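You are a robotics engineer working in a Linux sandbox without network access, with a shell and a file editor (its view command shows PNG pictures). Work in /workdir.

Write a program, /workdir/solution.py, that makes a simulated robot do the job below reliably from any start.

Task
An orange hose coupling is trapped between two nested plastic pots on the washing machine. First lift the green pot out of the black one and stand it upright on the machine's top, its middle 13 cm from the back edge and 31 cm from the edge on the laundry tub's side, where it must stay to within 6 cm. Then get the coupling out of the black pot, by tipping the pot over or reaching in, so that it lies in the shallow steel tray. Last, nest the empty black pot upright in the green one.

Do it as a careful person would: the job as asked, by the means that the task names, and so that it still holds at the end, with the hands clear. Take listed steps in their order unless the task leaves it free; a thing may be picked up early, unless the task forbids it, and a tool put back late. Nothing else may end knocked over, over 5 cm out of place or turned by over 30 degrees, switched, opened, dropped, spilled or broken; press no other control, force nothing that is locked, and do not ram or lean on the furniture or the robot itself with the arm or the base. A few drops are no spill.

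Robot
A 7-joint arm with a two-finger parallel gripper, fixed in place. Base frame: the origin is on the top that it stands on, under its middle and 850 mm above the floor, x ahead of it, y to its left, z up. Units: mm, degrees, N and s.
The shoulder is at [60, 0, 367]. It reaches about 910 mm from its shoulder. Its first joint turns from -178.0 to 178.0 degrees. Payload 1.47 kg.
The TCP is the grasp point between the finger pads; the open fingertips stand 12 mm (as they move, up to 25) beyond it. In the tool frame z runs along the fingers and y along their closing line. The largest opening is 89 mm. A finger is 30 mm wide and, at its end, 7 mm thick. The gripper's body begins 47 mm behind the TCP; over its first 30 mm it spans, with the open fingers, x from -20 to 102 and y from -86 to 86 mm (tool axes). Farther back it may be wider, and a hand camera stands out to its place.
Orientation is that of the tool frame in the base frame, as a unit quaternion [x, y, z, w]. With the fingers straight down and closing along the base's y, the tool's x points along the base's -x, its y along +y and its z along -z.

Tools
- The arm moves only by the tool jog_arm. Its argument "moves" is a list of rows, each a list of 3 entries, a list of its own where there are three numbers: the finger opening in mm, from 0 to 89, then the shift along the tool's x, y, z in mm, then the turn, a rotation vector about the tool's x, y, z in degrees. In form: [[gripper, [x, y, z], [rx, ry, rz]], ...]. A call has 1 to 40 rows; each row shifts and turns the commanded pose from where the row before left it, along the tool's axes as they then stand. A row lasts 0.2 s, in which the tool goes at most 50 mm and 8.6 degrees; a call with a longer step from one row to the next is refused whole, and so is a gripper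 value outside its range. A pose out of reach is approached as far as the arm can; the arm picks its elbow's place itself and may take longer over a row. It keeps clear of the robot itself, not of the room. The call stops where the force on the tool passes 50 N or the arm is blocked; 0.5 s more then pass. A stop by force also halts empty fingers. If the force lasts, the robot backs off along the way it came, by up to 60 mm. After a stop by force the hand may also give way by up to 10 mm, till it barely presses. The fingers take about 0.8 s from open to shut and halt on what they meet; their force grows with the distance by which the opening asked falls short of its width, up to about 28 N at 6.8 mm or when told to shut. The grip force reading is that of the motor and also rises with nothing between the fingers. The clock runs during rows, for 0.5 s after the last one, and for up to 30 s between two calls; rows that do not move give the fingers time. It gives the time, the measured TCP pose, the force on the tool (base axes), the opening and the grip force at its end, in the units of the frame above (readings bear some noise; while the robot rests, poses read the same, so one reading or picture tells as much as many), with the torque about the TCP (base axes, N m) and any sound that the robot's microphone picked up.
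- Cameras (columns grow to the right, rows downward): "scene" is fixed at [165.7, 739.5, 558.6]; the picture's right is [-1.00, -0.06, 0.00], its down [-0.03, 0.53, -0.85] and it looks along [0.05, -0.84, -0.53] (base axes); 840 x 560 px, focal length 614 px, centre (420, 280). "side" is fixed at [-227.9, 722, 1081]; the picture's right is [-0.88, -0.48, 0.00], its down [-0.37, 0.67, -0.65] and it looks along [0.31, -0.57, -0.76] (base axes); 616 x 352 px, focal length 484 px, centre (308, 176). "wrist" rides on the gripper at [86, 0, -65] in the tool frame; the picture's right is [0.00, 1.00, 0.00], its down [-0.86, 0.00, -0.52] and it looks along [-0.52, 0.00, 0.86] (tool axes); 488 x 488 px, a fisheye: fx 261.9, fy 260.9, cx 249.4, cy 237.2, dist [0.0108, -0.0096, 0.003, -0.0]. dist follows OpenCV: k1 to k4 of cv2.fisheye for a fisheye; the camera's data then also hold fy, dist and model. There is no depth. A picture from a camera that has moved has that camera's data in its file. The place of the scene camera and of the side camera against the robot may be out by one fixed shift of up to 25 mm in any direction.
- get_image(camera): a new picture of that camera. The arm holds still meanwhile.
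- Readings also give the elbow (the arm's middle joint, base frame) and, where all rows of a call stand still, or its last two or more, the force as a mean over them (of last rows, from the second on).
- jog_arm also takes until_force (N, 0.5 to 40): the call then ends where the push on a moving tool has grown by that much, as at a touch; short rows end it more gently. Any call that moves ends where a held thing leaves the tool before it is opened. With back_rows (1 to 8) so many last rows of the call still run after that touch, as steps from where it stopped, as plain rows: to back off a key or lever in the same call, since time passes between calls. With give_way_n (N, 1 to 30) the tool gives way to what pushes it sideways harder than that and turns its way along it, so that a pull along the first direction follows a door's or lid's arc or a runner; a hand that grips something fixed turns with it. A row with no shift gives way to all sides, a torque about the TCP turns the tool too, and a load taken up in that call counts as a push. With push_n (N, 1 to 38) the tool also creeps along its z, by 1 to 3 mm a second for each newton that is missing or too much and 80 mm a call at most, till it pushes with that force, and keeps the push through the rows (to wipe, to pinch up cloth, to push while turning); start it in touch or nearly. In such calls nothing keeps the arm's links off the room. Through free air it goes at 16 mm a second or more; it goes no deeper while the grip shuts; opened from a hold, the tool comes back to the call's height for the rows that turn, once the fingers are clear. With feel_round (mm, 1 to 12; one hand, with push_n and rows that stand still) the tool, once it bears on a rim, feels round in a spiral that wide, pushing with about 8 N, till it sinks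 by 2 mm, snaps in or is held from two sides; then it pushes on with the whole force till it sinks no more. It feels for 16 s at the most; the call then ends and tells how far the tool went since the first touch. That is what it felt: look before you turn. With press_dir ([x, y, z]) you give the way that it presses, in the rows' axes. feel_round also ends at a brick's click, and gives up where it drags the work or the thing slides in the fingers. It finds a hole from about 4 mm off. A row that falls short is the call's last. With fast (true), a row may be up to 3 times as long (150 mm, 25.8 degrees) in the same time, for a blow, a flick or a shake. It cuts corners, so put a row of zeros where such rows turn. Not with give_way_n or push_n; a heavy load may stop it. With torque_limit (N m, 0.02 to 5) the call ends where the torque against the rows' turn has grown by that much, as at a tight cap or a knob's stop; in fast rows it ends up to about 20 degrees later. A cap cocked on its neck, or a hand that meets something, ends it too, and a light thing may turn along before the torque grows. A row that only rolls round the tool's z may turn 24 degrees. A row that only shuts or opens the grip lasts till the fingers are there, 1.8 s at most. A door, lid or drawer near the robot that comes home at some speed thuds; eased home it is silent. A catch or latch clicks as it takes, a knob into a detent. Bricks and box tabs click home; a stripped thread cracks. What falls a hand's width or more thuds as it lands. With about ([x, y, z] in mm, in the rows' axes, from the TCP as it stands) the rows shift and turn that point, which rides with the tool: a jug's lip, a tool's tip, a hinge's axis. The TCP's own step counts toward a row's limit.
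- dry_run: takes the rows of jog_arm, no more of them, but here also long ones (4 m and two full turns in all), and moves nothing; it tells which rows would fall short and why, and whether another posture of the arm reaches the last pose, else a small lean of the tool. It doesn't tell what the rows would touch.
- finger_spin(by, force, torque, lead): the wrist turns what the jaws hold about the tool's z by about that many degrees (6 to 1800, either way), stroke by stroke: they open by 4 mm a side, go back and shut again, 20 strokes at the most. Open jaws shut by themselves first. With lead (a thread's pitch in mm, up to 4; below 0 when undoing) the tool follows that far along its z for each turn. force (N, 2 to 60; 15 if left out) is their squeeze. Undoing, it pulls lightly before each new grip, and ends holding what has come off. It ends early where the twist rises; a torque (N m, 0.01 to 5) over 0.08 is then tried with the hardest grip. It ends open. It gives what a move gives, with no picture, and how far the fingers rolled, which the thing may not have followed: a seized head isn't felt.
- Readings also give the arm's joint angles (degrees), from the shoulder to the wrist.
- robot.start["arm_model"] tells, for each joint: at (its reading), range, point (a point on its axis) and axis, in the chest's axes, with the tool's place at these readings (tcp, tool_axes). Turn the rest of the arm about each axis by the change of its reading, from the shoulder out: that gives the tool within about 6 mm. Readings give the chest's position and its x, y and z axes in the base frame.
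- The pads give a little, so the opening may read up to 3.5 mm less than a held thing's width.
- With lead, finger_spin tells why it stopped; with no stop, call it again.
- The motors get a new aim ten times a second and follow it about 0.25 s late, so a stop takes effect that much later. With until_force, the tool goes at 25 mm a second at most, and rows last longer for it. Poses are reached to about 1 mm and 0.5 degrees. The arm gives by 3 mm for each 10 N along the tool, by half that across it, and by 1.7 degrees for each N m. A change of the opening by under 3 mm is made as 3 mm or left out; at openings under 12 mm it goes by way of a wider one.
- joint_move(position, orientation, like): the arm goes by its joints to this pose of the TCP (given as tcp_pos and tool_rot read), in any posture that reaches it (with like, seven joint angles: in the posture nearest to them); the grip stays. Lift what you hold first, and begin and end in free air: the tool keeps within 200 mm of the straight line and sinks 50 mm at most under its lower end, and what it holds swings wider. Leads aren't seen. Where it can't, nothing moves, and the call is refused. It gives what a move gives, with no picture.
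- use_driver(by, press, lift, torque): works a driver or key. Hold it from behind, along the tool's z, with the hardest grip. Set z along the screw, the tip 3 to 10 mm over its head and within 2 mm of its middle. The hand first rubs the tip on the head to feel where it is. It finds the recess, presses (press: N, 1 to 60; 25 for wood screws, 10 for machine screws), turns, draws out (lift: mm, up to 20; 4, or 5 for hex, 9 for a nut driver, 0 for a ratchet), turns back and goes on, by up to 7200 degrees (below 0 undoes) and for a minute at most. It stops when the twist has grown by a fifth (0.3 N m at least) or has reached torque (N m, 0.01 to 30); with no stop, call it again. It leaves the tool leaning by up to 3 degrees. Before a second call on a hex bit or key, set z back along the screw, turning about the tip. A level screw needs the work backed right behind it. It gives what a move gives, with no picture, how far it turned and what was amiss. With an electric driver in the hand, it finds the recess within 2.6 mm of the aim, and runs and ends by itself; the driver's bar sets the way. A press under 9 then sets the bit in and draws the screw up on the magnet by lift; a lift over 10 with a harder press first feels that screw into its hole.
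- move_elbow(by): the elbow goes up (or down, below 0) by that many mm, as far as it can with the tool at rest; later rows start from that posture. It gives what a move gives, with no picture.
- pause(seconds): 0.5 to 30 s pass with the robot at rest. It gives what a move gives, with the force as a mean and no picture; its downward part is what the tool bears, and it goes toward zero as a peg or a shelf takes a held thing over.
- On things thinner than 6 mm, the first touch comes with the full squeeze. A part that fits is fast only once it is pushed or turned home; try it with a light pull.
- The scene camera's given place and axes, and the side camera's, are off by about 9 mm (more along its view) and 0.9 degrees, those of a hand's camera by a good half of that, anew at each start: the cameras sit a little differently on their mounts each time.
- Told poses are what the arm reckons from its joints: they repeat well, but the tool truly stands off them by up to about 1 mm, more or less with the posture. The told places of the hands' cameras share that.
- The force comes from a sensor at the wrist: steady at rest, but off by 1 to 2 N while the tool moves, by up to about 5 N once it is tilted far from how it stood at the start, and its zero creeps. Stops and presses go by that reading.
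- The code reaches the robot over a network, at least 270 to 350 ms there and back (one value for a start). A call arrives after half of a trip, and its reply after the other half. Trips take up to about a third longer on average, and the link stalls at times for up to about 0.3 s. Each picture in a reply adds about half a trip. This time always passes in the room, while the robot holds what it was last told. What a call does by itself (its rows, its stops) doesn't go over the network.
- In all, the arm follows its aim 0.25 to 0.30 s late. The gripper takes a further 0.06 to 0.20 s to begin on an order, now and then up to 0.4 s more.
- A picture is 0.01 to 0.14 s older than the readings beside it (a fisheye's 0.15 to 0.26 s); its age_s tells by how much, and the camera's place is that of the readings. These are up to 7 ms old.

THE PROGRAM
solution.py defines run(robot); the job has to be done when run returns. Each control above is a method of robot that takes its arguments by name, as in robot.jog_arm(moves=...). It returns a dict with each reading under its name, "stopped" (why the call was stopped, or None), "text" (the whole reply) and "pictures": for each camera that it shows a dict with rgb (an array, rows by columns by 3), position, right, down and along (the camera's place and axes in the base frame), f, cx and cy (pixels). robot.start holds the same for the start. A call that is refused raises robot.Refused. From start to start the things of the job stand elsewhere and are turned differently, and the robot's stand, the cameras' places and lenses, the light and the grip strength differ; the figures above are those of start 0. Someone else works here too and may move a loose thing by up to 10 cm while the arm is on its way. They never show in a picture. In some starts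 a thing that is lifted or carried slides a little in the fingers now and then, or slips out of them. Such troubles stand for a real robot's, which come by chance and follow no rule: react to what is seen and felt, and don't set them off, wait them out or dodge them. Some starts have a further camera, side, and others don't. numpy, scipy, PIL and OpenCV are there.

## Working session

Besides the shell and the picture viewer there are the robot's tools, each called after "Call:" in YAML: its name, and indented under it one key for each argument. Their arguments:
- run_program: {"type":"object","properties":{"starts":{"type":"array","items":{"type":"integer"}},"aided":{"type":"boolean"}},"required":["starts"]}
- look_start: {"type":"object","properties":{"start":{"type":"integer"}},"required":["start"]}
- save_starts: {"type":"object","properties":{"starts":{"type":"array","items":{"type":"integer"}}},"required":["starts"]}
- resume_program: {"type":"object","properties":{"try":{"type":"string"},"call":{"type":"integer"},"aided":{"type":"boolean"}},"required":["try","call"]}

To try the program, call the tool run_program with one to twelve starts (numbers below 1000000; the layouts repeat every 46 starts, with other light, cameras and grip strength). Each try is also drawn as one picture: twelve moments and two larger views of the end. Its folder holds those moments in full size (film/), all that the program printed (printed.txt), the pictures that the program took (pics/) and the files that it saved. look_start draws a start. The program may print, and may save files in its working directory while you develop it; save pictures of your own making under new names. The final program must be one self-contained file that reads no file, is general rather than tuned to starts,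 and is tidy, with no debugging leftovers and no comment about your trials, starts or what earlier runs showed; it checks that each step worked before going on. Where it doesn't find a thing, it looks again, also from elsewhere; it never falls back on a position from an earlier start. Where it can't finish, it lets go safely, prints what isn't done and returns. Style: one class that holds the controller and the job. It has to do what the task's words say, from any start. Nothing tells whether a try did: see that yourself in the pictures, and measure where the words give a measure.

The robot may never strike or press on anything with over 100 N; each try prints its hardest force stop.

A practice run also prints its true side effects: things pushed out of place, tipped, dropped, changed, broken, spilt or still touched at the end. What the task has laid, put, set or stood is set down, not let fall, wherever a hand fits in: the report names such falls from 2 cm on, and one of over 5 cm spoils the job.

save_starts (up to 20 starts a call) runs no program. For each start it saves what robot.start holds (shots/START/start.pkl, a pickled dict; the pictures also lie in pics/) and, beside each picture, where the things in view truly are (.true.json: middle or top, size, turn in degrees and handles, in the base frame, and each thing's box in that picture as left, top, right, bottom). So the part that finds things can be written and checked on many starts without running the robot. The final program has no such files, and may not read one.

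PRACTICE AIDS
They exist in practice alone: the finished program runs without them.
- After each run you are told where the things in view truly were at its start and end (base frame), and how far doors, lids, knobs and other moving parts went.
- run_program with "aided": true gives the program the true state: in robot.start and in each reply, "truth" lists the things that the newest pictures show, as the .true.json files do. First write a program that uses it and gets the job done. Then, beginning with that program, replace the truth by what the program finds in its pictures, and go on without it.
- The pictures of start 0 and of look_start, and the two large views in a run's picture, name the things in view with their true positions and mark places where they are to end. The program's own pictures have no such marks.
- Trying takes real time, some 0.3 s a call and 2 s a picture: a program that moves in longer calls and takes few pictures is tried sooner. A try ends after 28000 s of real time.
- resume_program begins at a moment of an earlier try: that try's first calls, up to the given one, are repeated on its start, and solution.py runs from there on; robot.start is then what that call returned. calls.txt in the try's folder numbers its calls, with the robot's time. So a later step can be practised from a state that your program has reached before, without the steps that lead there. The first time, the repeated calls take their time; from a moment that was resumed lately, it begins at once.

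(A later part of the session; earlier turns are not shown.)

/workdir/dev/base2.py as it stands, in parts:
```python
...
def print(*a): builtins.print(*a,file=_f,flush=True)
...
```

View /tmp/a.png

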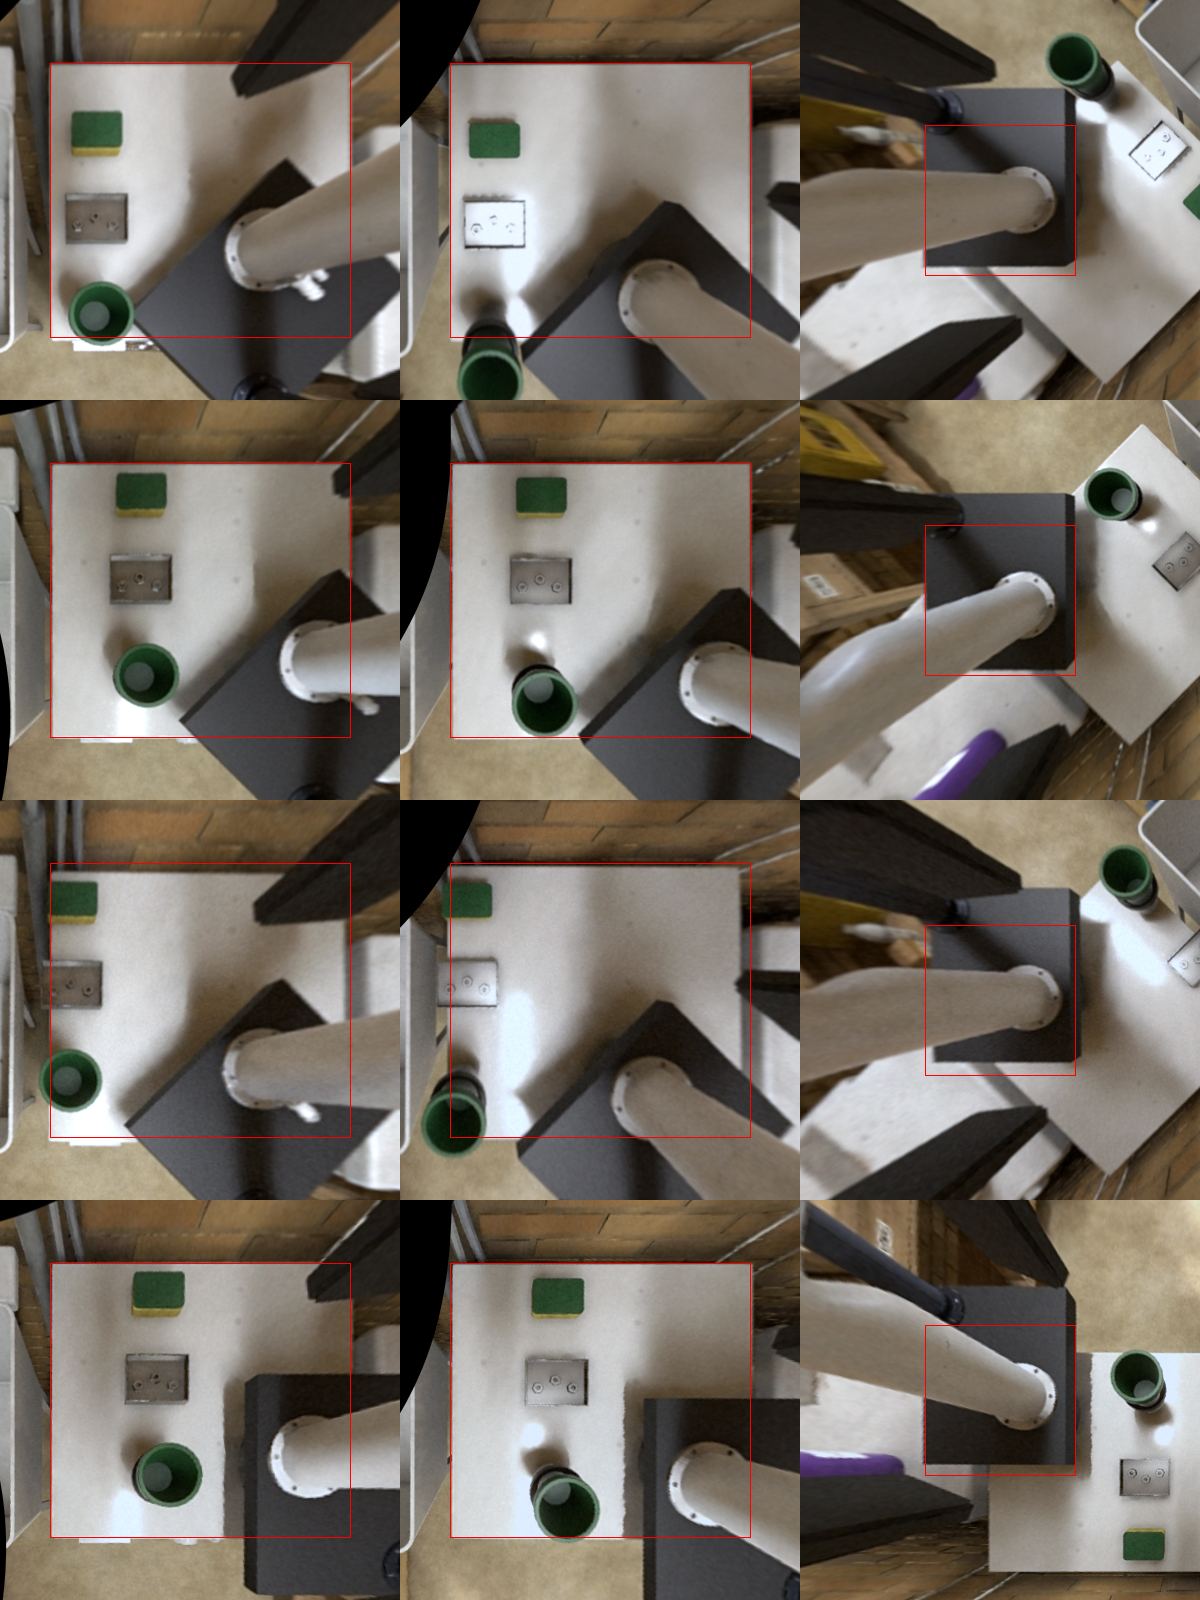

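```bash
cd /workdir && ls && ls dev runs shots | head -100 && cat dev/base.py && cat dev/base2.py
```

```text
dev
pics
runs
shots
solution.py
start0
tool_list.py
dev:
base.py
base2.py
brief.py
feas.py
mont.py
show.py
t1.py

runs:
003_start4
004_start4
005_start4
006_start1
007_start0
007_start12
007_start15
007_start2
007_start3
007_start5
007_start6
007_start7

shots:
0
1
10
11
12
13
14
15
16
17
18
19
2
20
21
22
23
24
25
26
27
28
29
3
4
5
6
7
8
9
import numpy as np, pickle, json
from scipy.spatial.transform import Rotation as Rot

def down(yaw, tilt=0.0):
    """tool x (camera side) points along base heading yaw"""
    a=np.radians(yaw)
    x=np.array([np.cos(a),np.sin(a),0]); z=np.array([0,0,-1.]); y=np.cross(z,x)
    return np.c_[x,y,z]@Rot.from_euler('y',tilt,degrees=True).as_matrix()

class Base:
    def __init__(s,robot):
        s.r=robot; s.last=robot.start; s.grip=min(89,robot.start['grip_width']); s.log=[]
    @property
    def pos(s): return np.array(s.last['tcp_pos'],float)
    @property
    def R(s): return Rot.from_quat(s.last['tool_rot']).as_matrix()
    def rows(s,p,R,step=40,turn=8,grip=None):
        p0,R0=s.pos,s.R
        rv=Rot.from_matrix(R0.T@R).as_rotvec()
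        n=int(max(1,np.ceil(np.linalg.norm(p-p0)/step),np.ceil(np.degrees(np.linalg.norm(rv))/turn)))
        out=[]
        for i in range(n):
            Ri=R0@Rot.from_rotvec(rv*i/n).as_matrix()
            out.append([float(s.grip),(Ri.T@(p-p0)/n).tolist(),np.degrees(rv/n).tolist()])
        return out
    def go(s,p,R=None,step=40,turn=8,grip=None,**k):
        if grip is not None: s.grip=grip
        p=np.array(p,float); R=s.R if R is None else R
        rows=s.rows(p,R,step,turn)
        while rows:
            s.last=s.r.jog_arm(moves=rows[:40],**k); rows=rows[40:]
            if s.last['stopped']: break
        s.say('go',np.round(p,1))
    def say(s,*a):
        l=s.last
        print(*a,'|',l['time'],l['tcp_pos'],'F',l['ft_force'],'T',l['wrist_torque'],'w',l['grip_width'],l['gripper_force'],'j',l['joint angles'],'el',l['elbow'],l['stopped'],list(l.get('pictures',{})))
    def setgrip(s,w):
        s.grip=w
        s.last=s.r.jog_arm(moves=[[w,[0,0,0],[0,0,0]]]*3); s.say('grip',w)
    def pic(s,cam='wrist'):
        r=s.r.get_image(camera=cam)
        s.log.append((cam,r['pictures'][cam],{k:v for k,v in s.last.items() if k!='pictures'},r.get('truth')))
        return r
    def save(s): pickle.dump(s.log,open('log.pkl','wb'))

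from scipy.optimize import least_squares
def fk(m,q):
    R=np.eye(3); t=np.zeros(3); pts=[]
    for a0,p,ax,qi in zip(m['at'],m['point'],m['axis'],q):
        p=np.array(p); ax=np.array(ax)/np.linalg.norm(ax)
        pts.append(R@p+t+[0,0,367])
        Ri=Rot.from_rotvec(ax*np.radians(qi-a0)).as_matrix()
        t=t+R@(p-Ri@p); R=R@Ri
    return R@np.array(m['tcp'])+t+[0,0,367], R@np.array(m['tool_axes']).T, pts
def ik(m,p,R):
    phi=np.degrees(np.arctan2(p[1],p[0]-60)); h=np.degrees(np.arctan2(R[1,0],R[0,0]))
    q0=np.array([phi,-15,0,140,0,55,(phi-h+180)%360-180])
    def f(q):
        a,B,_=fk(m,q)
        return np.r_[a-p,300*Rot.from_matrix(B@R.T).as_rotvec(),q[2]*1.0]
    r=least_squares(f,q0)
    return r.x,np.abs(r.fun).max()
def jm(s,p,R):
    q,e=ik(s.r.start['arm_model'],np.array(p,float),R)
    s.last=s.r.joint_move(position=[float(v) for v in p],orientation=Rot.from_matrix(R).as_quat().tolist(),like=q.tolist())
    s.say('jm',np.round(p,1),q.round(0))
Base.jm=jm

import builtins
_f=open('out.txt','w')
def print(*a): builtins.print(*a,file=_f,flush=True)
def unit(h): return np.array([np.cos(np.radians(h)),np.sin(np.radians(h)),0])
def azim(p): return np.degrees(np.arctan2(p[1],p[0]-60))
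class B2(Base):
    def __init__(s,r):
        super().__init__(r); s.ap=s.pos; s.aR=s.R; s.tag=''
    def go(s,p,R=None,step=40,turn=8,grip=None,**k):
        if grip is not None: s.grip=grip
        s.path([(np.array(p,float),s.aR if R is None else R)],step,turn,**k)
    def path(s,poses,step=40,turn=8,**k):
        rows=[];p0,R0=s.ap,s.aR
        for p,R in poses:
            rv=Rot.from_matrix(R0.T@R).as_rotvec()
            n=int(max(1,np.ceil(np.linalg.norm(p-p0)/step),np.ceil(np.degrees(np.linalg.norm(rv))/turn)))
            for i in range(n):
                Ri=R0@Rot.from_rotvec(rv*i/n).as_matrix()
                rows.append([float(s.grip),(Ri.T@(p-p0)/n).tolist(),np.degrees(rv/n).tolist()])
            p0,R0=p,R
        while rows:
            s.last=s.r.jog_arm(moves=rows[:40],**k); rows=rows[40:]
            if s.last['stopped']: break
        e=s.pos-p0; er=np.degrees(Rot.from_matrix(s.R@R0.T).magnitude())
        if s.last['stopped'] or np.linalg.norm(e)>5: s.ap,s.aR=s.pos,s.R
        else: s.ap,s.aR=p0,R0
        s.say('go',p0.round(0),'e',e.round(1),round(er,1))
    def say(s,*a):
        l=s.last
        print(s.tag,*a,'|',l['time'],'F',l['ft_force'],'w',l['grip_width'],'j',np.round(l['joint angles']).astype(int).tolist(),(l['stopped'] or '')[:70])
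    def jm(s,p,R):
        jm(s,p,R); s.ap,s.aR=np.array(p,float),R
    def pic(s,tag,cam='wrist'):
        r=s.r.get_image(camera=cam)
        s.log.append((tag,cam,r['pictures'][cam],{k:v for k,v in s.last.items() if k!='pictures'},r.get('truth')))
        print('   T',tag,[(t['name'][:4],t['centre'],t['tilt']) for t in r['truth'] if t['name'] in('plastic pot','hose coupling','parts tray')])
        return r['truth']
    def arc(s,p,R,**k):
        p=np.array(p,float);a0,a1=azim(s.ap),azim(p);r0=np.hypot(s.ap[0]-60,s.ap[1]);r1=np.hypot(p[0]-60,p[1])
        n=int(max(1,np.ceil(abs(a1-a0)/7))); rv=Rot.from_matrix(R@s.aR.T).as_rotvec(); P=[]
        for i in range(1,n+1):
            t=i/n;q=np.array([60,0,s.ap[2]+(p[2]-s.ap[2])*t])+unit(a0+(a1-a0)*t)*(r0+(r1-r0)*t)
            P.append((q,Rot.from_rotvec(rv*t).as_matrix()@s.aR))
        s.path(P,**k)
def near(T,name,p):
    return min([t for t in T if t['name']==name],key=lambda t:np.linalg.norm(np.array(t['centre'])-p))
def pinch(c,top,h,depth):
    R0=down(h); y=R0[:,1]
    R=R0@Rot.from_euler('x',-11,degrees=True).as_matrix()
    rim=np.array([*c[:2],top])-y*41
    return rim-R[:,2]*(25-depth),R
Z=np.array([0,0,1.])
def run(robot):
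    b=B2(robot)
    try: job(b,robot)
    finally: b.save()
def job(b,robot):
    T=robot.start['truth']
    c=np.array(max([t for t in T if t['name']=='plastic pot'],key=lambda t:t['centre'][2])['centre'])*[1,1,0]
    top=[t for t in T if t['name']=='washing machine top'][0]
    ex=unit(top['yaw']); ey=unit(top['yaw']+90); goal=np.array(top['top'])+10*ex+136*ey
    phi=azim(c); S=np.array([60,0,0.])
    if b.pos[2]<300: b.go(b.pos+unit(azim(b.pos))*90+Z*120)
    b.jm(S+unit(phi)*250+Z*420,down(phi)); b.pic('s1')
    f=azim(goal)+45
    b.arc(S+unit(f)*250+Z*400,down(f)); b.pic('s2')
    b.arc(c+Z*320,down(phi-65)); b.pic('c1')
    b.go(c+Z*300,down(phi+65)); b.pic('c2')
    b.go(c+Z*210,down(phi+65)); b.pic('c3')
    b.go(c+Z*220+unit(phi)*40,down(phi,-25)); b.pic('c4')
    b.go(c+Z*210,down(phi-65)); T=b.pic('c5')
    b.grip=36
    for i in range(3):
        c=np.array(near(T,'plastic pot',c+Z*100)['centre'])*[1,1,0]; h=azim(c)-25
        p,R=pinch(c,133,h,28)
        b.go(p-R[:,2]*50,R); T=b.pic('pre_green')
        if np.linalg.norm(np.array(near(T,'plastic pot',c+Z*100)['centre'][:2])-c[:2])<3: break
    b.go(p,R,step=15)
    b.setgrip(0); b.pic('grip_green')
    b.go(p+Z*50,R,step=10); b.pic('lift_green')
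    hg=top['yaw']+90+10
    p,R=pinch(goal,81,hg,28)
    b.arc(p+Z*102,R,step=25); b.pic('carry_green')
    b.go(p+Z*10,R); b.pic('low_green')
    b.go(p-Z*15,R,step=2,until_force=3); b.pic('down_green')
    b.setgrip(30)
    b.go(b.ap-R[:,2]*70,R); T=b.pic('rel_green')
    tray=near(T,'parts tray',c)
    b.arc(c+Z*160,down(azim(c)),); T=b.pic('over_black')
    b.grip=34
    for i in range(3):
        k=np.array(near(T,'hose coupling',c)['centre'])*[1,1,0]; h=azim(k)
        b.go(k+Z*120,down(h)); T=b.pic('pre_coup')
        if np.linalg.norm(np.array(near(T,'hose coupling',c)['centre'][:2])-k[:2])<3: break
    b.go(k+Z*61,step=10,until_force=6)
    b.setgrip(0); b.pic('grip_coup')
    b.go(k+Z*150,step=15); T=b.pic('lift_coup')
    tc=np.array(tray['centre'])*[1,1,0]
    s=(k+tc)/2; s=S+unit(azim(s))*max(270,np.linalg.norm(s-S)); d=azim(s)+55
    b.go(s+Z*150,down(d)); b.pic('carry_coup')
    b.go(s+Z*64); b.go(s+Z*40,step=2,until_force=3); b.pic('down_coup')
    b.setgrip(46)
    R=down(d,52)
    tip=s+Z*13+R[:,0]*3
    p=tip-R[:,2]*24
    b.go(b.ap+Z*15); b.pic('open_coup')
    b.go(p+Z*15,R,step=10); b.pic('tilt_coup'); b.go(p,R,step=5,until_force=5); b.pic('tilt2_coup')
    b.setgrip(0); b.pic('regrip_coup'); b.pic('regrip_scene','scene')
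    ax=R.T@Z; foot=R.T@(s-b.ap)
    b.go(p+Z*60,R,step=15)
    h=tray['yaw']+180
    R=down(h,-10)
    b.go(tc+Z*150,R); T=b.pic('tray1')
    tray=near(T,'parts tray',tc); tc=np.array(tray['centre'])*[1,1,0]; h=tray['yaw']+180; R=down(h,-10)
    a=R@ax; low=-(Z-a*a[2]); low/=np.linalg.norm(low)
    edge=tc+unit(tray['yaw'])*49+unit(tray['yaw']+90)*23+Z*3
    p=edge-low*16-R@foot
    b.go(p+Z*35,R); b.pic('tray2')
    b.go(p+Z*8,R);b.go(p-Z*8,R,step=2,until_force=2.5); b.pic('tray_down'); b.pic('tray_scene','scene')
    b.setgrip(39); b.pic('tray_open')
    b.go(b.ap+Z*50,step=15); b.pic('tray_rel')
    b.go(tc+Z*160,down(h)); T=b.pic('tray_done')
    print([t for t in T if t['name'] in('hex nut','hose coupling')])
    b.grip=36
    for i in range(3):
        c=np.array(near(T,'plastic pot',c+Z*40)['centre'])*[1,1,0]; h=azim(c)-25
        p,R=pinch(c,81,h,21)
        b.go(p-R[:,2]*50,R); T=b.pic('pre_black')
        if np.linalg.norm(np.array(near(T,'plastic pot',c+Z*40)['centre'][:2])-c[:2])<3: break
    b.go(p,R,step=15)
    b.setgrip(0); b.pic('grip_black')
    b.go(p+Z*100,R,step=15); b.pic('lift_black')
    p,R=pinch(goal,81,hg,21)
    b.arc(p+Z*100,R,step=25); T=b.pic('carry_black')
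    g=near(T,'plastic pot',goal+Z*40)['centre']; p,R=pinch(g,81,hg,21)
    b.go(p+Z*95,R); b.go(p+Z*40,R,step=10); b.pic('low_black')
    b.go(p+Z*10,R,step=2,until_force=3); b.pic('down_black')
    b.setgrip(30)
    b.go(b.ap-R[:,2]*70,R); b.pic('rel_black')
    b.go(goal+Z*200+unit(hg+90)*30,down(hg+20)); b.pic('end')
```

```bash
cd /workdir && cat dev/t1.py dev/show.py dev/mont.py dev/brief.py; cat shots/0/pics/*wrist*.true.json | head -80
```

```text
import pickle,numpy as np,cv2,glob
from types import SimpleNamespace as NS
def mk(p):
    rgb=p['rgb'].astype(np.float32)
    ok=rgb.max(2)<245; b=rgb.min(2); thr=np.percentile(b[ok],88); w=np.median(rgb[ok&(b>=thr)],0)
    return NS(rgb=rgb/w,pos=np.array(p['position']),rot=np.c_[p['right'],p['down'],p['along']],f=np.array([p['f'],p.get('fy',p['f'])]),c=np.array([p['cx'],p['cy']]),dist=p.get('dist'),w=w)
def project(v,P):
    q=(P-v.pos)@v.rot; r=np.hypot(q[...,0],q[...,1])+1e-9; t=np.arctan2(r,q[...,2])
    k=v.dist; td=t*(1+t*t*(k[0]+t*t*(k[1]+t*t*(k[2]+t*t*k[3]))))
    return v.c+v.f*q[...,:2]*(td/r)[...,None]
if __name__=='__main__':
  rows=[]
  for s in (0,6,7,15):
    L=pickle.load(open(f'runs/007_start{s}/log.pkl','rb'))
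    top=[t for t in L[0][4] if t['name']=='washing machine top'][0]
    a=np.radians(top['yaw']); ex=np.array([np.cos(a),np.sin(a),0]); ey=np.array([-ex[1],ex[0],0])
    g=np.arange(-400,400,2.)
    row=[]
    for e,z in zip([L[0],L[1],L[1]],(0,0,95)):
        P=np.array(top['top'])+g[None,:,None]*ex-g[:,None,None]*ey+[0,0,z]
        if z: P=np.array([0,0,z])+g[None,:,None]*np.array([1,0,0])-g[:,None,None]*np.array([0,1,0])
        v=mk(e[2]); uv=project(v,P).astype(np.float32); print(s,v.w)
        o=(np.clip(cv2.remap(v.rgb,uv,None,cv2.INTER_LINEAR)*200,0,255)).astype(np.uint8)
        if not z: cv2.rectangle(o,(50,200-137),(350,200+137),(255,0,0),1)
        else: cv2.rectangle(o,(200-75,200-75),(200+75,200+75),(255,0,0),1)
        row.append(o)
    rows.append(np.hstack(row))
  cv2.imwrite('/tmp/a.png',np.vstack(rows)[...,::-1])
import sys,pickle,numpy as np
from PIL import Image, ImageDraw
def show(run,tags,out='/tmp/a.png',cols=4,w=380):
    L=pickle.load(open(f'{run}/log.pkl','rb')); ims=[]
    for e in L:
        if e[0] in tags:
            im=Image.fromarray(e[2]['rgb'])
            if e[1]=='scene': im=im.crop((120,100,580,560))
            im=im.resize((w,w),Image.LANCZOS); ImageDraw.Draw(im).text((3,3),e[0],fill=(255,255,0)); ims.append(im)
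    M=Image.new('RGB',(w*cols,w*((len(ims)+cols-1)//cols)))
    for k,i in enumerate(ims): M.paste(i,((k%cols)*w,(k//cols)*w))
    M.save(out)
if __name__=='__main__': show(sys.argv[1],sys.argv[2:])
import sys
from PIL import Image, ImageDraw
def mont(files,out,cols=3,w=None,crop=None):
    ims=[Image.open(f).convert('RGB') for f in files]
    if crop: ims=[i.crop(crop) for i in ims]
    if w: ims=[i.resize((w,int(i.height*w/i.width)),Image.LANCZOS) for i in ims]
    W=max(i.width for i in ims);H=max(i.height for i in ims)
    M=Image.new('RGB',(W*cols,H*((len(ims)+cols-1)//cols)))
    for k,(i,f) in enumerate(zip(ims,files)):
        ImageDraw.Draw(i).text((3,3),'/'.join(f.split('/')[-3:]),fill=(255,255,0)); M.paste(i,((k%cols)*W,(k//cols)*H))
    M.save(out)
if __name__=='__main__':
    mont(sys.argv[4:],sys.argv[1],int(sys.argv[2]),int(sys.argv[3]) or None)
import sys,re
L=open(sys.argv[1]+'/out.txt').read().splitlines()
a,b=int(sys.argv[2]),int(sys.argv[3])
for l in L[a:b]:
    if l.startswith('[{'): continue
    l=re.sub(r", \('part', [^)]*\)",'',l).replace('.0,',',').replace('.0]',']').replace("'",'').replace('plas, ','').replace(', ',',')
    print(re.sub(' +',' ',l)[:150])
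{"time_s": 0.0, "things": [{"name": "plastic pot", "centre": [173.0, 252.0, 93.0], "size": [87.0, 87.0, 81.0], "yaw": -135.0, "tilt": 0, "foot_top_z": [52.0, 133.0], "box": [365, -45, 469, 28]}, {"name": "washing machine top", "top": [180.0, -67.0, 0.0], "size": [580.0, 530.0], "yaw": -135.0}, {"name": "parts tray", "centre": [300.0, 110.0, 11.0], "size": [120.0, 90.0, 22.0], "yaw": -135.0, "tilt": 0, "foot_top_z": [0.0, 22.0], "box": [252, -4, 353, 90]}, {"name": "plastic pot", "centre": [172.0, 252.0, 41.0], "size": [87.0, 87.0, 81.0], "yaw": -135.0, "tilt": 0, "foot_top_z": [0.0, 81.0], "box": [343, -50, 435, 25]}, {"name": "sponge", "centre": [413.0, -3.0, 16.0], "corners": [[402.0, -56.0, 3.0], [466.0, 8.0, 3.0], [423.0, 50.0, 3.0], [360.0, -13.0, 29.0]], "top_z": 32.0, "box": [190, 74, 262, 141]}, {"name": "tap spout", "centre": [759.0, 273.0, 280.0], "handles": [[680.0, 352.0, 243.0]], "moves": "turns", "axis": [0.0, 0.0, 1.0], "pivot": [815.0, 218.0, 100.0], "now": 0.0, "shut_open": [0.0, 60.0], "box": [318, 297, 481, 435]}, {"name": "hex nut", "centre": [304.0, 108.0, 8.0], "size": [23.0, 20.0, 10.0], "yaw": -115.0, "tilt": 0, "foot_top_z": [3.0, 13.0], "box": [289, 36, 304, 51]}, {"name": "hex nut", "centre": [317.0, 142.0, 8.0], "size": [23.0, 20.0, 10.0], "yaw": -135.0, "tilt": 0, "foot_top_z": [3.0, 13.0], "box": [310, 46, 327, 61]}, {"name": "hex nut", "centre": [269.0, 94.0, 8.0], "size": [23.0, 20.0, 10.0], "yaw": -95.0, "tilt": 0, "foot_top_z": [3.0, 13.0], "box": [281, 17, 297, 31]}, {"name": "cold tap", "centre": [770.0, 173.0, 81.0], "handles": [[764.0, 167.0, 125.0]], "moves": "turns", "axis": [-0.71, -0.71, 0.0], "pivot": [786.0, 189.0, 60.0], "now": 0.0, "shut_open": [0.0, 85.0], "box": [310, 287, 329, 327]}]}
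```

```bash
cd /workdir && python dev/show.py runs/007_start5 s1 s2 c1 c2 c3 c4 c5 pre_green grip_green lift_green carry_green rel_green && cp /tmp/a.png /tmp/a1.png && python dev/show.py runs/007_start5 over_black pre_coup grip_coup lift_coup carry_coup open_coup regrip_coup tray1 tray2 tray_done carry_black end && cp /tmp/a.png /tmp/a2.png; ls runs/007_start5; head -c 1500 runs/007_start5/out.txt
```

```text
calls.txt
film
film.png
log.pkl
out.txt
pics
printed.txt
solution.py
 jm [166.3 226.3 420. ] [ 65. -46.   0. 139.   0.  87.  -0.] | 3.6 F [0.2, 0.3, -0.1] w 88.8 j [62, -46, 2, 139, 1, 86, -2] 
   T s1 [('plas', [199.0, 296.0, 93.0], 0), ('part', [326.0, 155.0, 11.0], 0), ('plas', [199.0, 296.0, 41.0], 0)]
 go [300.  69. 400.] e [ 0.2  0.  -0.7] 0.3 | 6.5 F [-0.2, 0.4, -0.1] w 88.8 j [38, -48, -15, 142, -11, 85, 13] 
   T s2 [('plas', [199.0, 296.0, 93.0], 0), ('part', [326.0, 155.0, 11.0], 0), ('plas', [199.0, 296.0, 41.0], 0)]
 go [199. 296. 320.] e [-0.7  0.6  0. ] 0.4 | 9.7 F [0.1, 0.1, 0.1] w 88.8 j [48, -29, 15, 144, 8, 64, 58] 
   T c1 [('plas', [199.0, 296.0, 93.0], 0), ('part', [326.0, 155.0, 11.0], 0), ('plas', [199.0, 296.0, 41.0], 0)]
 go [199. 296. 300.] e [ 0.1 -0.2 -0.5] 0.5 | 14.5 F [0.0, 0.4, 0.0] w 88.8 j [72, -27, -7, 147, -4, 60, -62] 
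   T c2 [('plas', [199.0, 296.0, 93.0], 0), ('part', [326.0, 155.0, 11.0], 0), ('plas', [199.0, 296.0, 41.0], 0)]
 go [199. 296. 210.] e [ 0.7 -0.3 -0.9] 0.3 | 16.6 F [0.0, -0.1, -0.4] w 88.8 j [71, -16, -7, 155, -3, 41, -63] 
   T c3 [('plas', [199.0, 296.0, 93.0], 0), ('part', [326.0, 155.0, 11.0], 0), ('plas', [199.0, 296.0, 41.0], 0)]
 go [216. 332. 220.] e [ 0.7 -0.7 -0.6] 0.2 | 19.8 F [-0.1, 0.7, -0.5] w 88.8 j [66, 9, -2, 124, 0, 73, 0] 
   T c4 [('plas', [199.0, 296.0, 93.0], 0), ('part', [326.0, 155.0, 11.0], 0), ('plas', [199.0, 296.0, 41.0], 0)]
 go [199. 296. 210.] e [0.3 0.6 0.3] 0.3 | 23.0 F [0.2, 0.0, 0.0] w 88.8 j [66, -17, -1, 155, -1, 41, 66] 
   T c5 [('plas', [199.0, 296.0
```

View /tmp/a1.png

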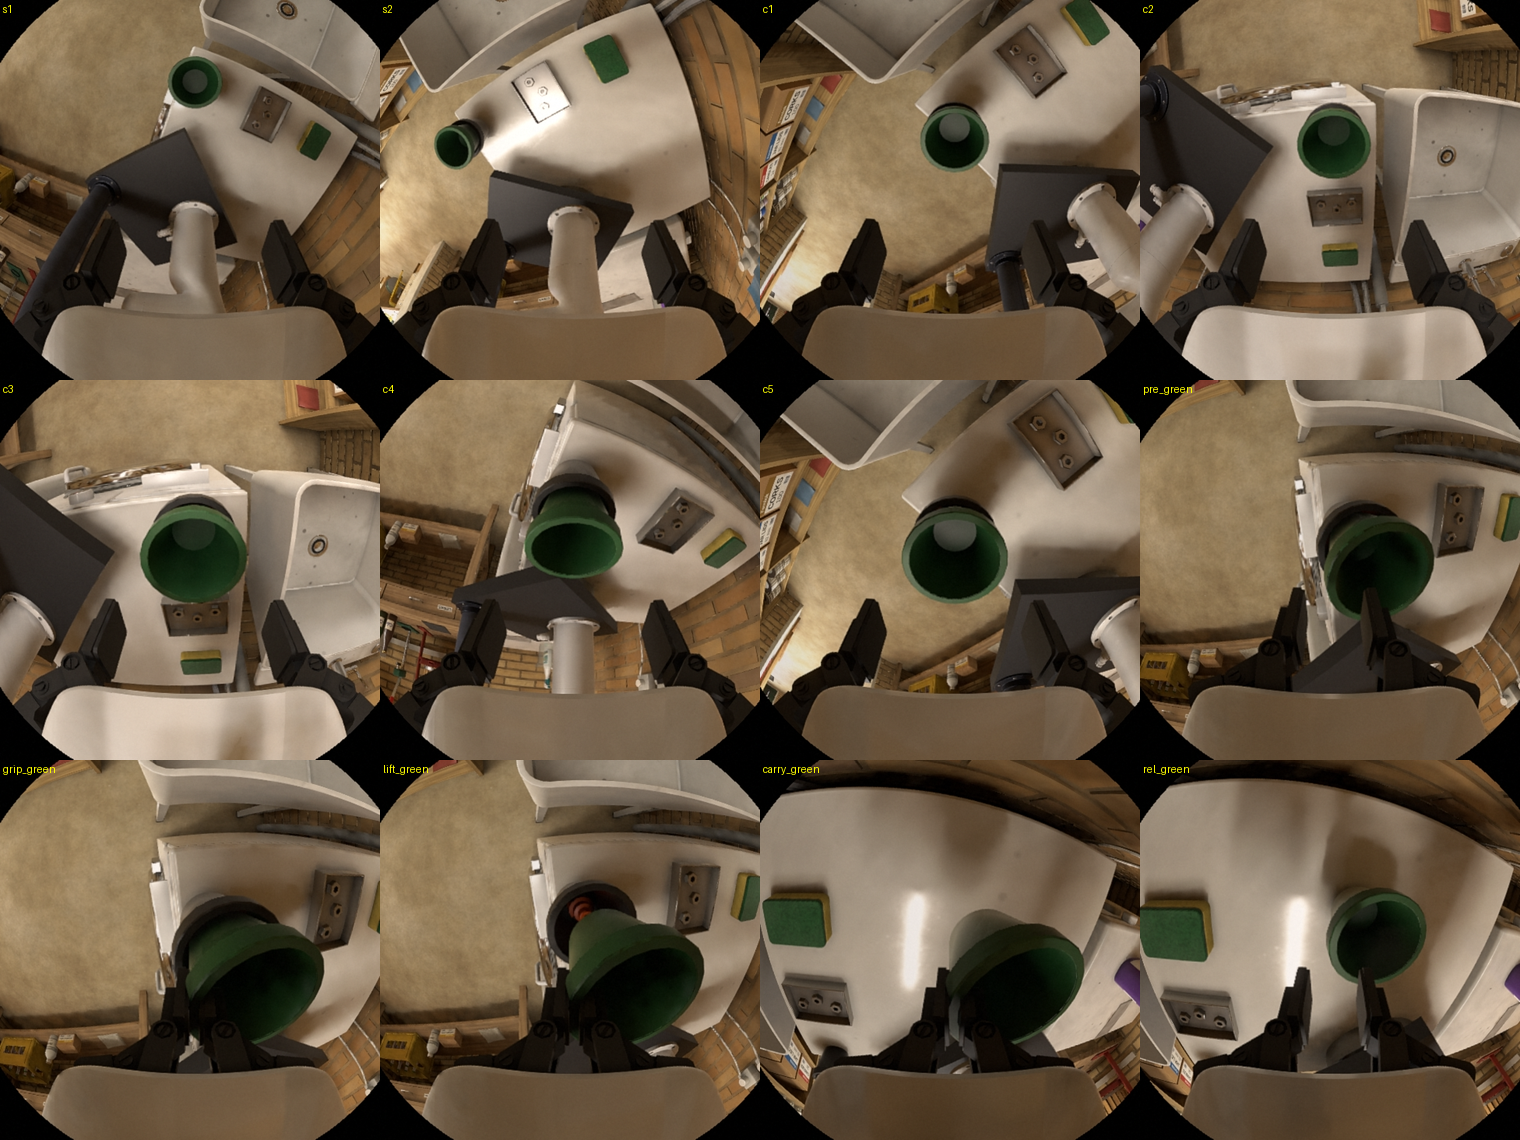

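View /tmp/a2.png

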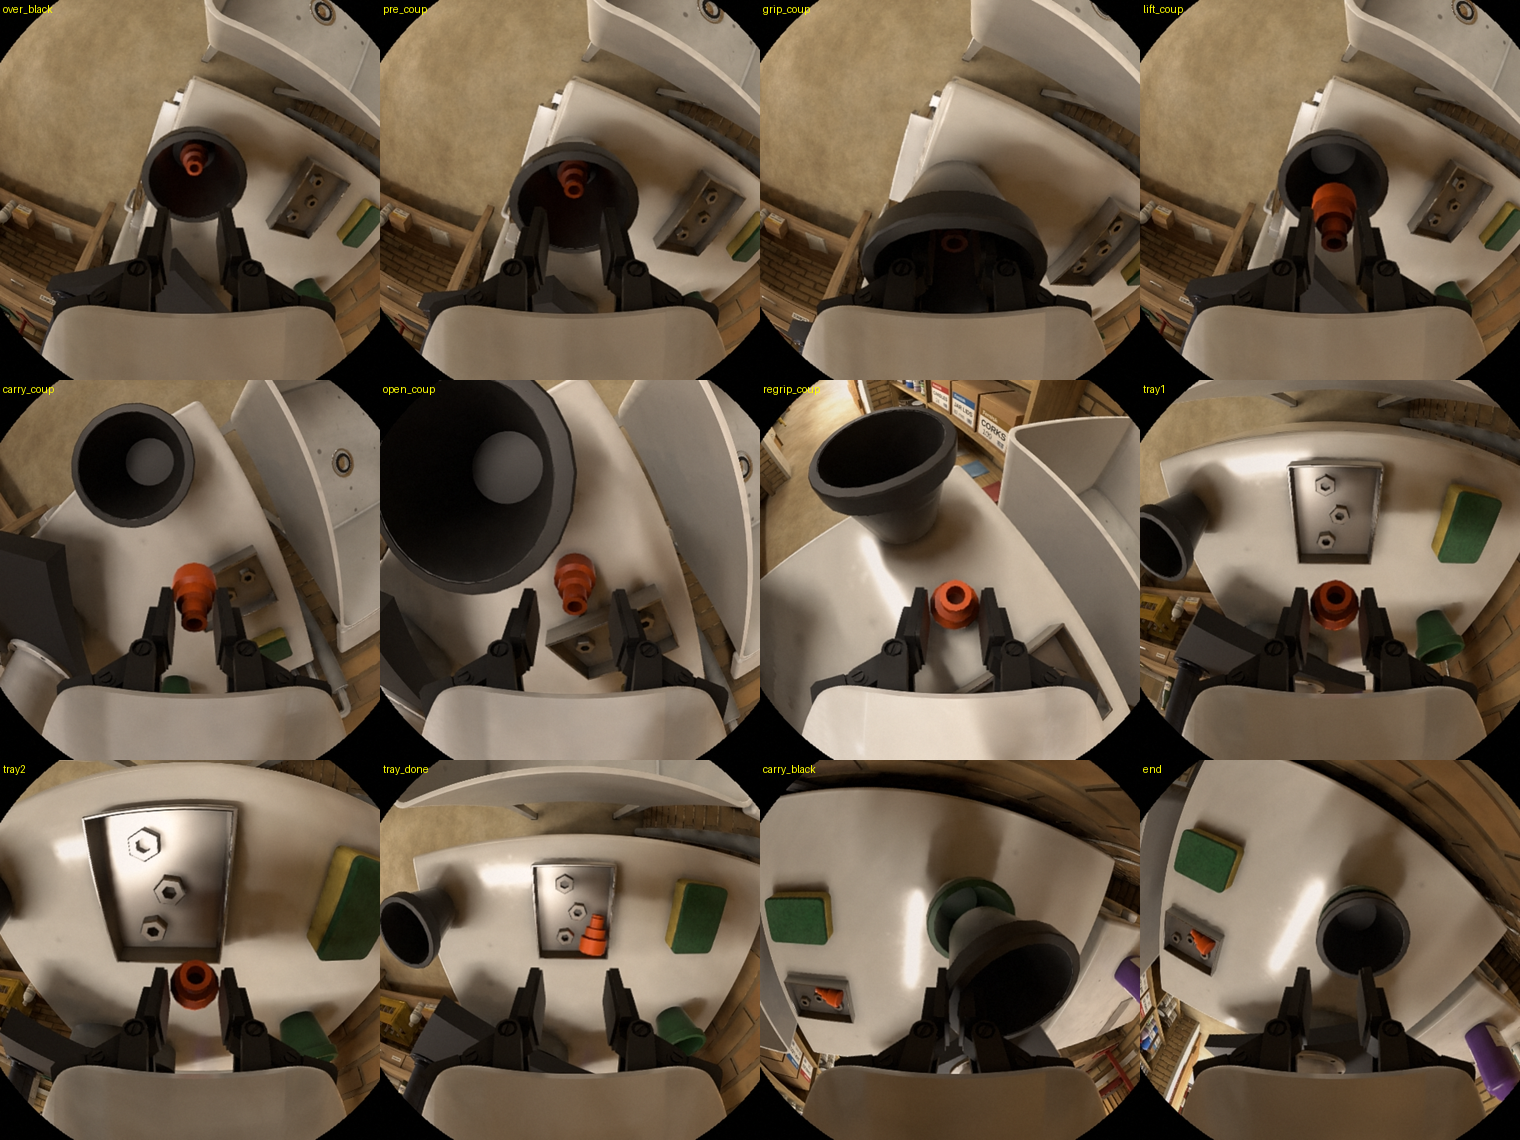

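```bash
cd /workdir && python dev/mont.py /tmp/a.png 4 390 $(for s in 0 1 2 3 6 7 9 12 15 18 22 27; do ls shots/$s/pics/*scene.png; done) && python - <<'E'
import pickle,numpy as np,json,glob
from scipy.spatial.transform import Rotation as Rot
for s in range(30):
    S=pickle.load(open(f'shots/{s}/start.pkl','rb'))
    T={}
    for f in glob.glob(f'shots/{s}/pics/*.true.json'):
        for t in json.load(open(f))['things']:
            T.setdefault(t['name'],t)
    R=Rot.from_quat(S['tool_rot']).as_matrix()
    top=T['washing machine top']; a=np.radians(top['yaw']); M=np.array([[np.cos(a),np.sin(a)],[-np.sin(a),np.cos(a)]])
    m=lambda p: (M@(np.array(p[:2])-top['top'][:2])).round().astype(int).tolist()
    p=np.array(S['tcp_pos'])
    az=lambda p:int(np.degrees(np.arctan2(p[1],p[0]-60)))
    print(s,top['yaw'],'tcp',p.round().astype(int).tolist(),'m',m(p),'az',az(p),'tilt',int(np.degrees(np.arccos(-R[2,2]))),'h',int(np.degrees(np.arctan2(R[1,0],R[0,0]))),'j',np.round(S['joint angles']).astype(int).tolist(),'pot az',az(T['plastic pot']['centre']),'sh',m([60,0]),'pot',m(T['plastic pot']['centre']),'w',int(S['grip_width']),'side' in S['pictures'])
E
```

```text
0 -135.0 tcp [481, 31, 388] m [-282, 144] az 4 tilt 0 h 180 j [88, -38, -65, 116, -34, 84, -147] pot az 65 sh [37, -132] pot [-221, -231] w 88 True
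1 -135.0 tcp [150, 24, 188] m [7, -36] az 14 tilt 20 h 18 j [9, -58, 6, 181, 5, 78, -9] pot az 61 sh [88, -82] pot [-163, -154] w 88 True
2 -135.0 tcp [423, 274, 388] m [-313, -70] az 37 tilt 0 h -179 j [32, -5, 5, 112, 0, 72, -143] pot az 62 sh [138, -132] pot [-220, -243] w 88 True
3 -135.0 tcp [312, -76, 326] m [14, 149] az -16 tilt 0 h -179 j [-73, -61, 42, 150, 36, 84, 126] pot az 59 sh [138, -83] pot [-132, -155] w 88 True
4 -135.0 tcp [389, -96, 366] m [-77, 167] az -16 tilt 0 h 180 j [-23, -26, 6, 136, 3, 71, 161] pot az 41 sh [88, -133] pot [-220, -112] w 88 True
5 -135.0 tcp [337, 131, 420] m [-201, -29] az 25 tilt 0 h 180 j [59, -38, -24, 132, -15, 84, -139] pot az 64 sh [88, -133] pot [-220, -244] w 88 True
6 -135.0 tcp [251, 268, 368] m [-187, -186] az 54 tilt 0 h 180 j [43, -29, 9, 137, 5, 72, -130] pot az 49 sh [138, -132] pot [-134, -154] w 88 True
7 -135.0 tcp [374, -14, 387] m [-175, 99] az -2 tilt 0 h 179 j [72, -60, -47, 133, -39, 95, -141] pot az 49 sh [37, -132] pot [-267, -155] w 88 True
8 -135.0 tcp [404, 349, 382] m [-402, -136] az 45 tilt 0 h 180 j [38, 2, 7, 105, 0, 73, -134] pot az 63 sh [88, -133] pot [-219, -233] w 88 True
9 -135.0 tcp [400, 354, 347] m [-353, -142] az 46 tilt 0 h 179 j [40, 3, 6, 110, 0, 67, -134] pot az 49 sh [138, -132] pot [-124, -155] w 88 True
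10 -135.0 tcp [356, 52, 412] m [-108, 40] az 10 tilt 0 h 180 j [74, -54, -40, 132, -32, 93, -135] pot az 49 sh [138, -132] pot [-143, -154] w 89 True
11 -135.0 tcp [334, 148, 355] m [-211, -44] az 28 tilt 0 h 180 j [60, -36, -26, 141, -16, 73, -136] pot az 40 sh [88, -133] pot [-220, -107] w 88 True
12 -135.0 tcp [392, 4, 393] m [-100, 99] az 0 tilt 0 h 180 j [54, -40, -40, 132, -25, 82, -155] pot az 48 sh [138, -132] pot [-262, -154] w 88 True
13 -135.0 tcp [377, 212, 415] m [-287, -8] az 33 tilt 0 h 179 j [56, -20, -19, 122, -7, 78, -140] pot az 65 sh [88, -82] pot [-220, -194] w 89 True
14 -135.0 tcp [302, -107, 392] m [43, 115] az -23 tilt 0 h 180 j [-84, -60, 37, 140, 31, 94, 119] pot az 48 sh [138, -132] pot [-177, -154] w 88 True
15 180.0 tcp [415, 17, 453] m [-235, -142] az 2 tilt 0 h -179 j [79, -46, -48, 117, -33, 97, -144] pot az 7 sh [120, -125] pot [-104, -155] w 88 True
16 -135.0 tcp [382, 58, 394] m [-131, 104] az 10 tilt 0 h 180 j [69, -44, -42, 132, -28, 85, -141] pot az 55 sh [138, -83] pot [-257, -155] w 88 True
17 -135.0 tcp [324, 380, 347] m [-318, -165] az 55 tilt 0 h 180 j [49, -2, 6, 116, 0, 66, -125] pot az 59 sh [138, -83] pot [-148, -155] w 88 True
18 -135.0 tcp [316, 332, 360] m [-278, -186] az 52 tilt 0 h 180 j [44, -11, 8, 123, 2, 68, -129] pot az 41 sh [138, -132] pot [-220, -112] w 88 True
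19 -135.0 tcp [316, -54, 456] m [-6, 136] az -11 tilt 0 h -179 j [-88, -65, 36, 127, 34, 109, 121] pot az 59 sh [138, -83] pot [-141, -155] w 88 True
20 -135.0 tcp [389, 364, 456] m [-402, -158] az 47 tilt 0 h 180 j [42, 3, 6, 93, 0, 85, -132] pot az 63 sh [88, -133] pot [-220, -237] w 88 True
21 -135.0 tcp [356, 141, 410] m [-221, -24] az 25 tilt 0 h 180 j [62, -35, -28, 130, -16, 81, -139] pot az 43 sh [88, -133] pot [-220, -122] w 88 True
22 -135.0 tcp [144, 340, 428] m [-212, -263] az 76 tilt 0 h 179 j [67, -25, 7, 124, 3, 81, -107] pot az 60 sh [88, -82] pot [-178, -154] w 88 True
23 -135.0 tcp [218, 355, 379] m [-224, -271] az 66 tilt 0 h 180 j [59, -17, 6, 126, 2, 71, -116] pot az 49 sh [138, -132] pot [-139, -155] w 88 True
24 -135.0 tcp [353, 233, 447] m [-285, -90] az 38 tilt 0 h 179 j [46, -20, -6, 117, -2, 83, -139] pot az 49 sh [88, -133] pot [-177, -156] w 88 True
25 -135.0 tcp [406, 115, 355] m [-239, 81] az 18 tilt 0 h 180 j [71, -31, -44, 132, -22, 72, -142] pot az 56 sh [88, -82] pot [-267, -154] w 88 True
26 -135.0 tcp [488, 216, 376] m [-318, 18] az 26 tilt 0 h 180 j [21, 0, 6, 108, 0, 71, -153] pot az 50 sh [138, -132] pot [-115, -155] w 88 True
27 -135.0 tcp [363, 391, 385] m [-403, -144] az 52 tilt 0 h -179 j [45, 3, 7, 104, 0, 73, -128] pot az 65 sh [88, -82] pot [-220, -196] w 88 True
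28 -135.0 tcp [160, 482, 385] m [-274, -352] az 78 tilt 0 h 180 j [73, 3, 6, 104, 0, 73, -102] pot az 60 sh [138, -83] pot [-120, -155] w 88 True
29 -135.0 tcp [389, 114, 406] m [-175, 20] az 19 tilt 0 h -179 j [72, -36, -40, 128, -22, 82, -139] pot az 50 sh [138, -132] pot [-105, -154] w 88 True
```

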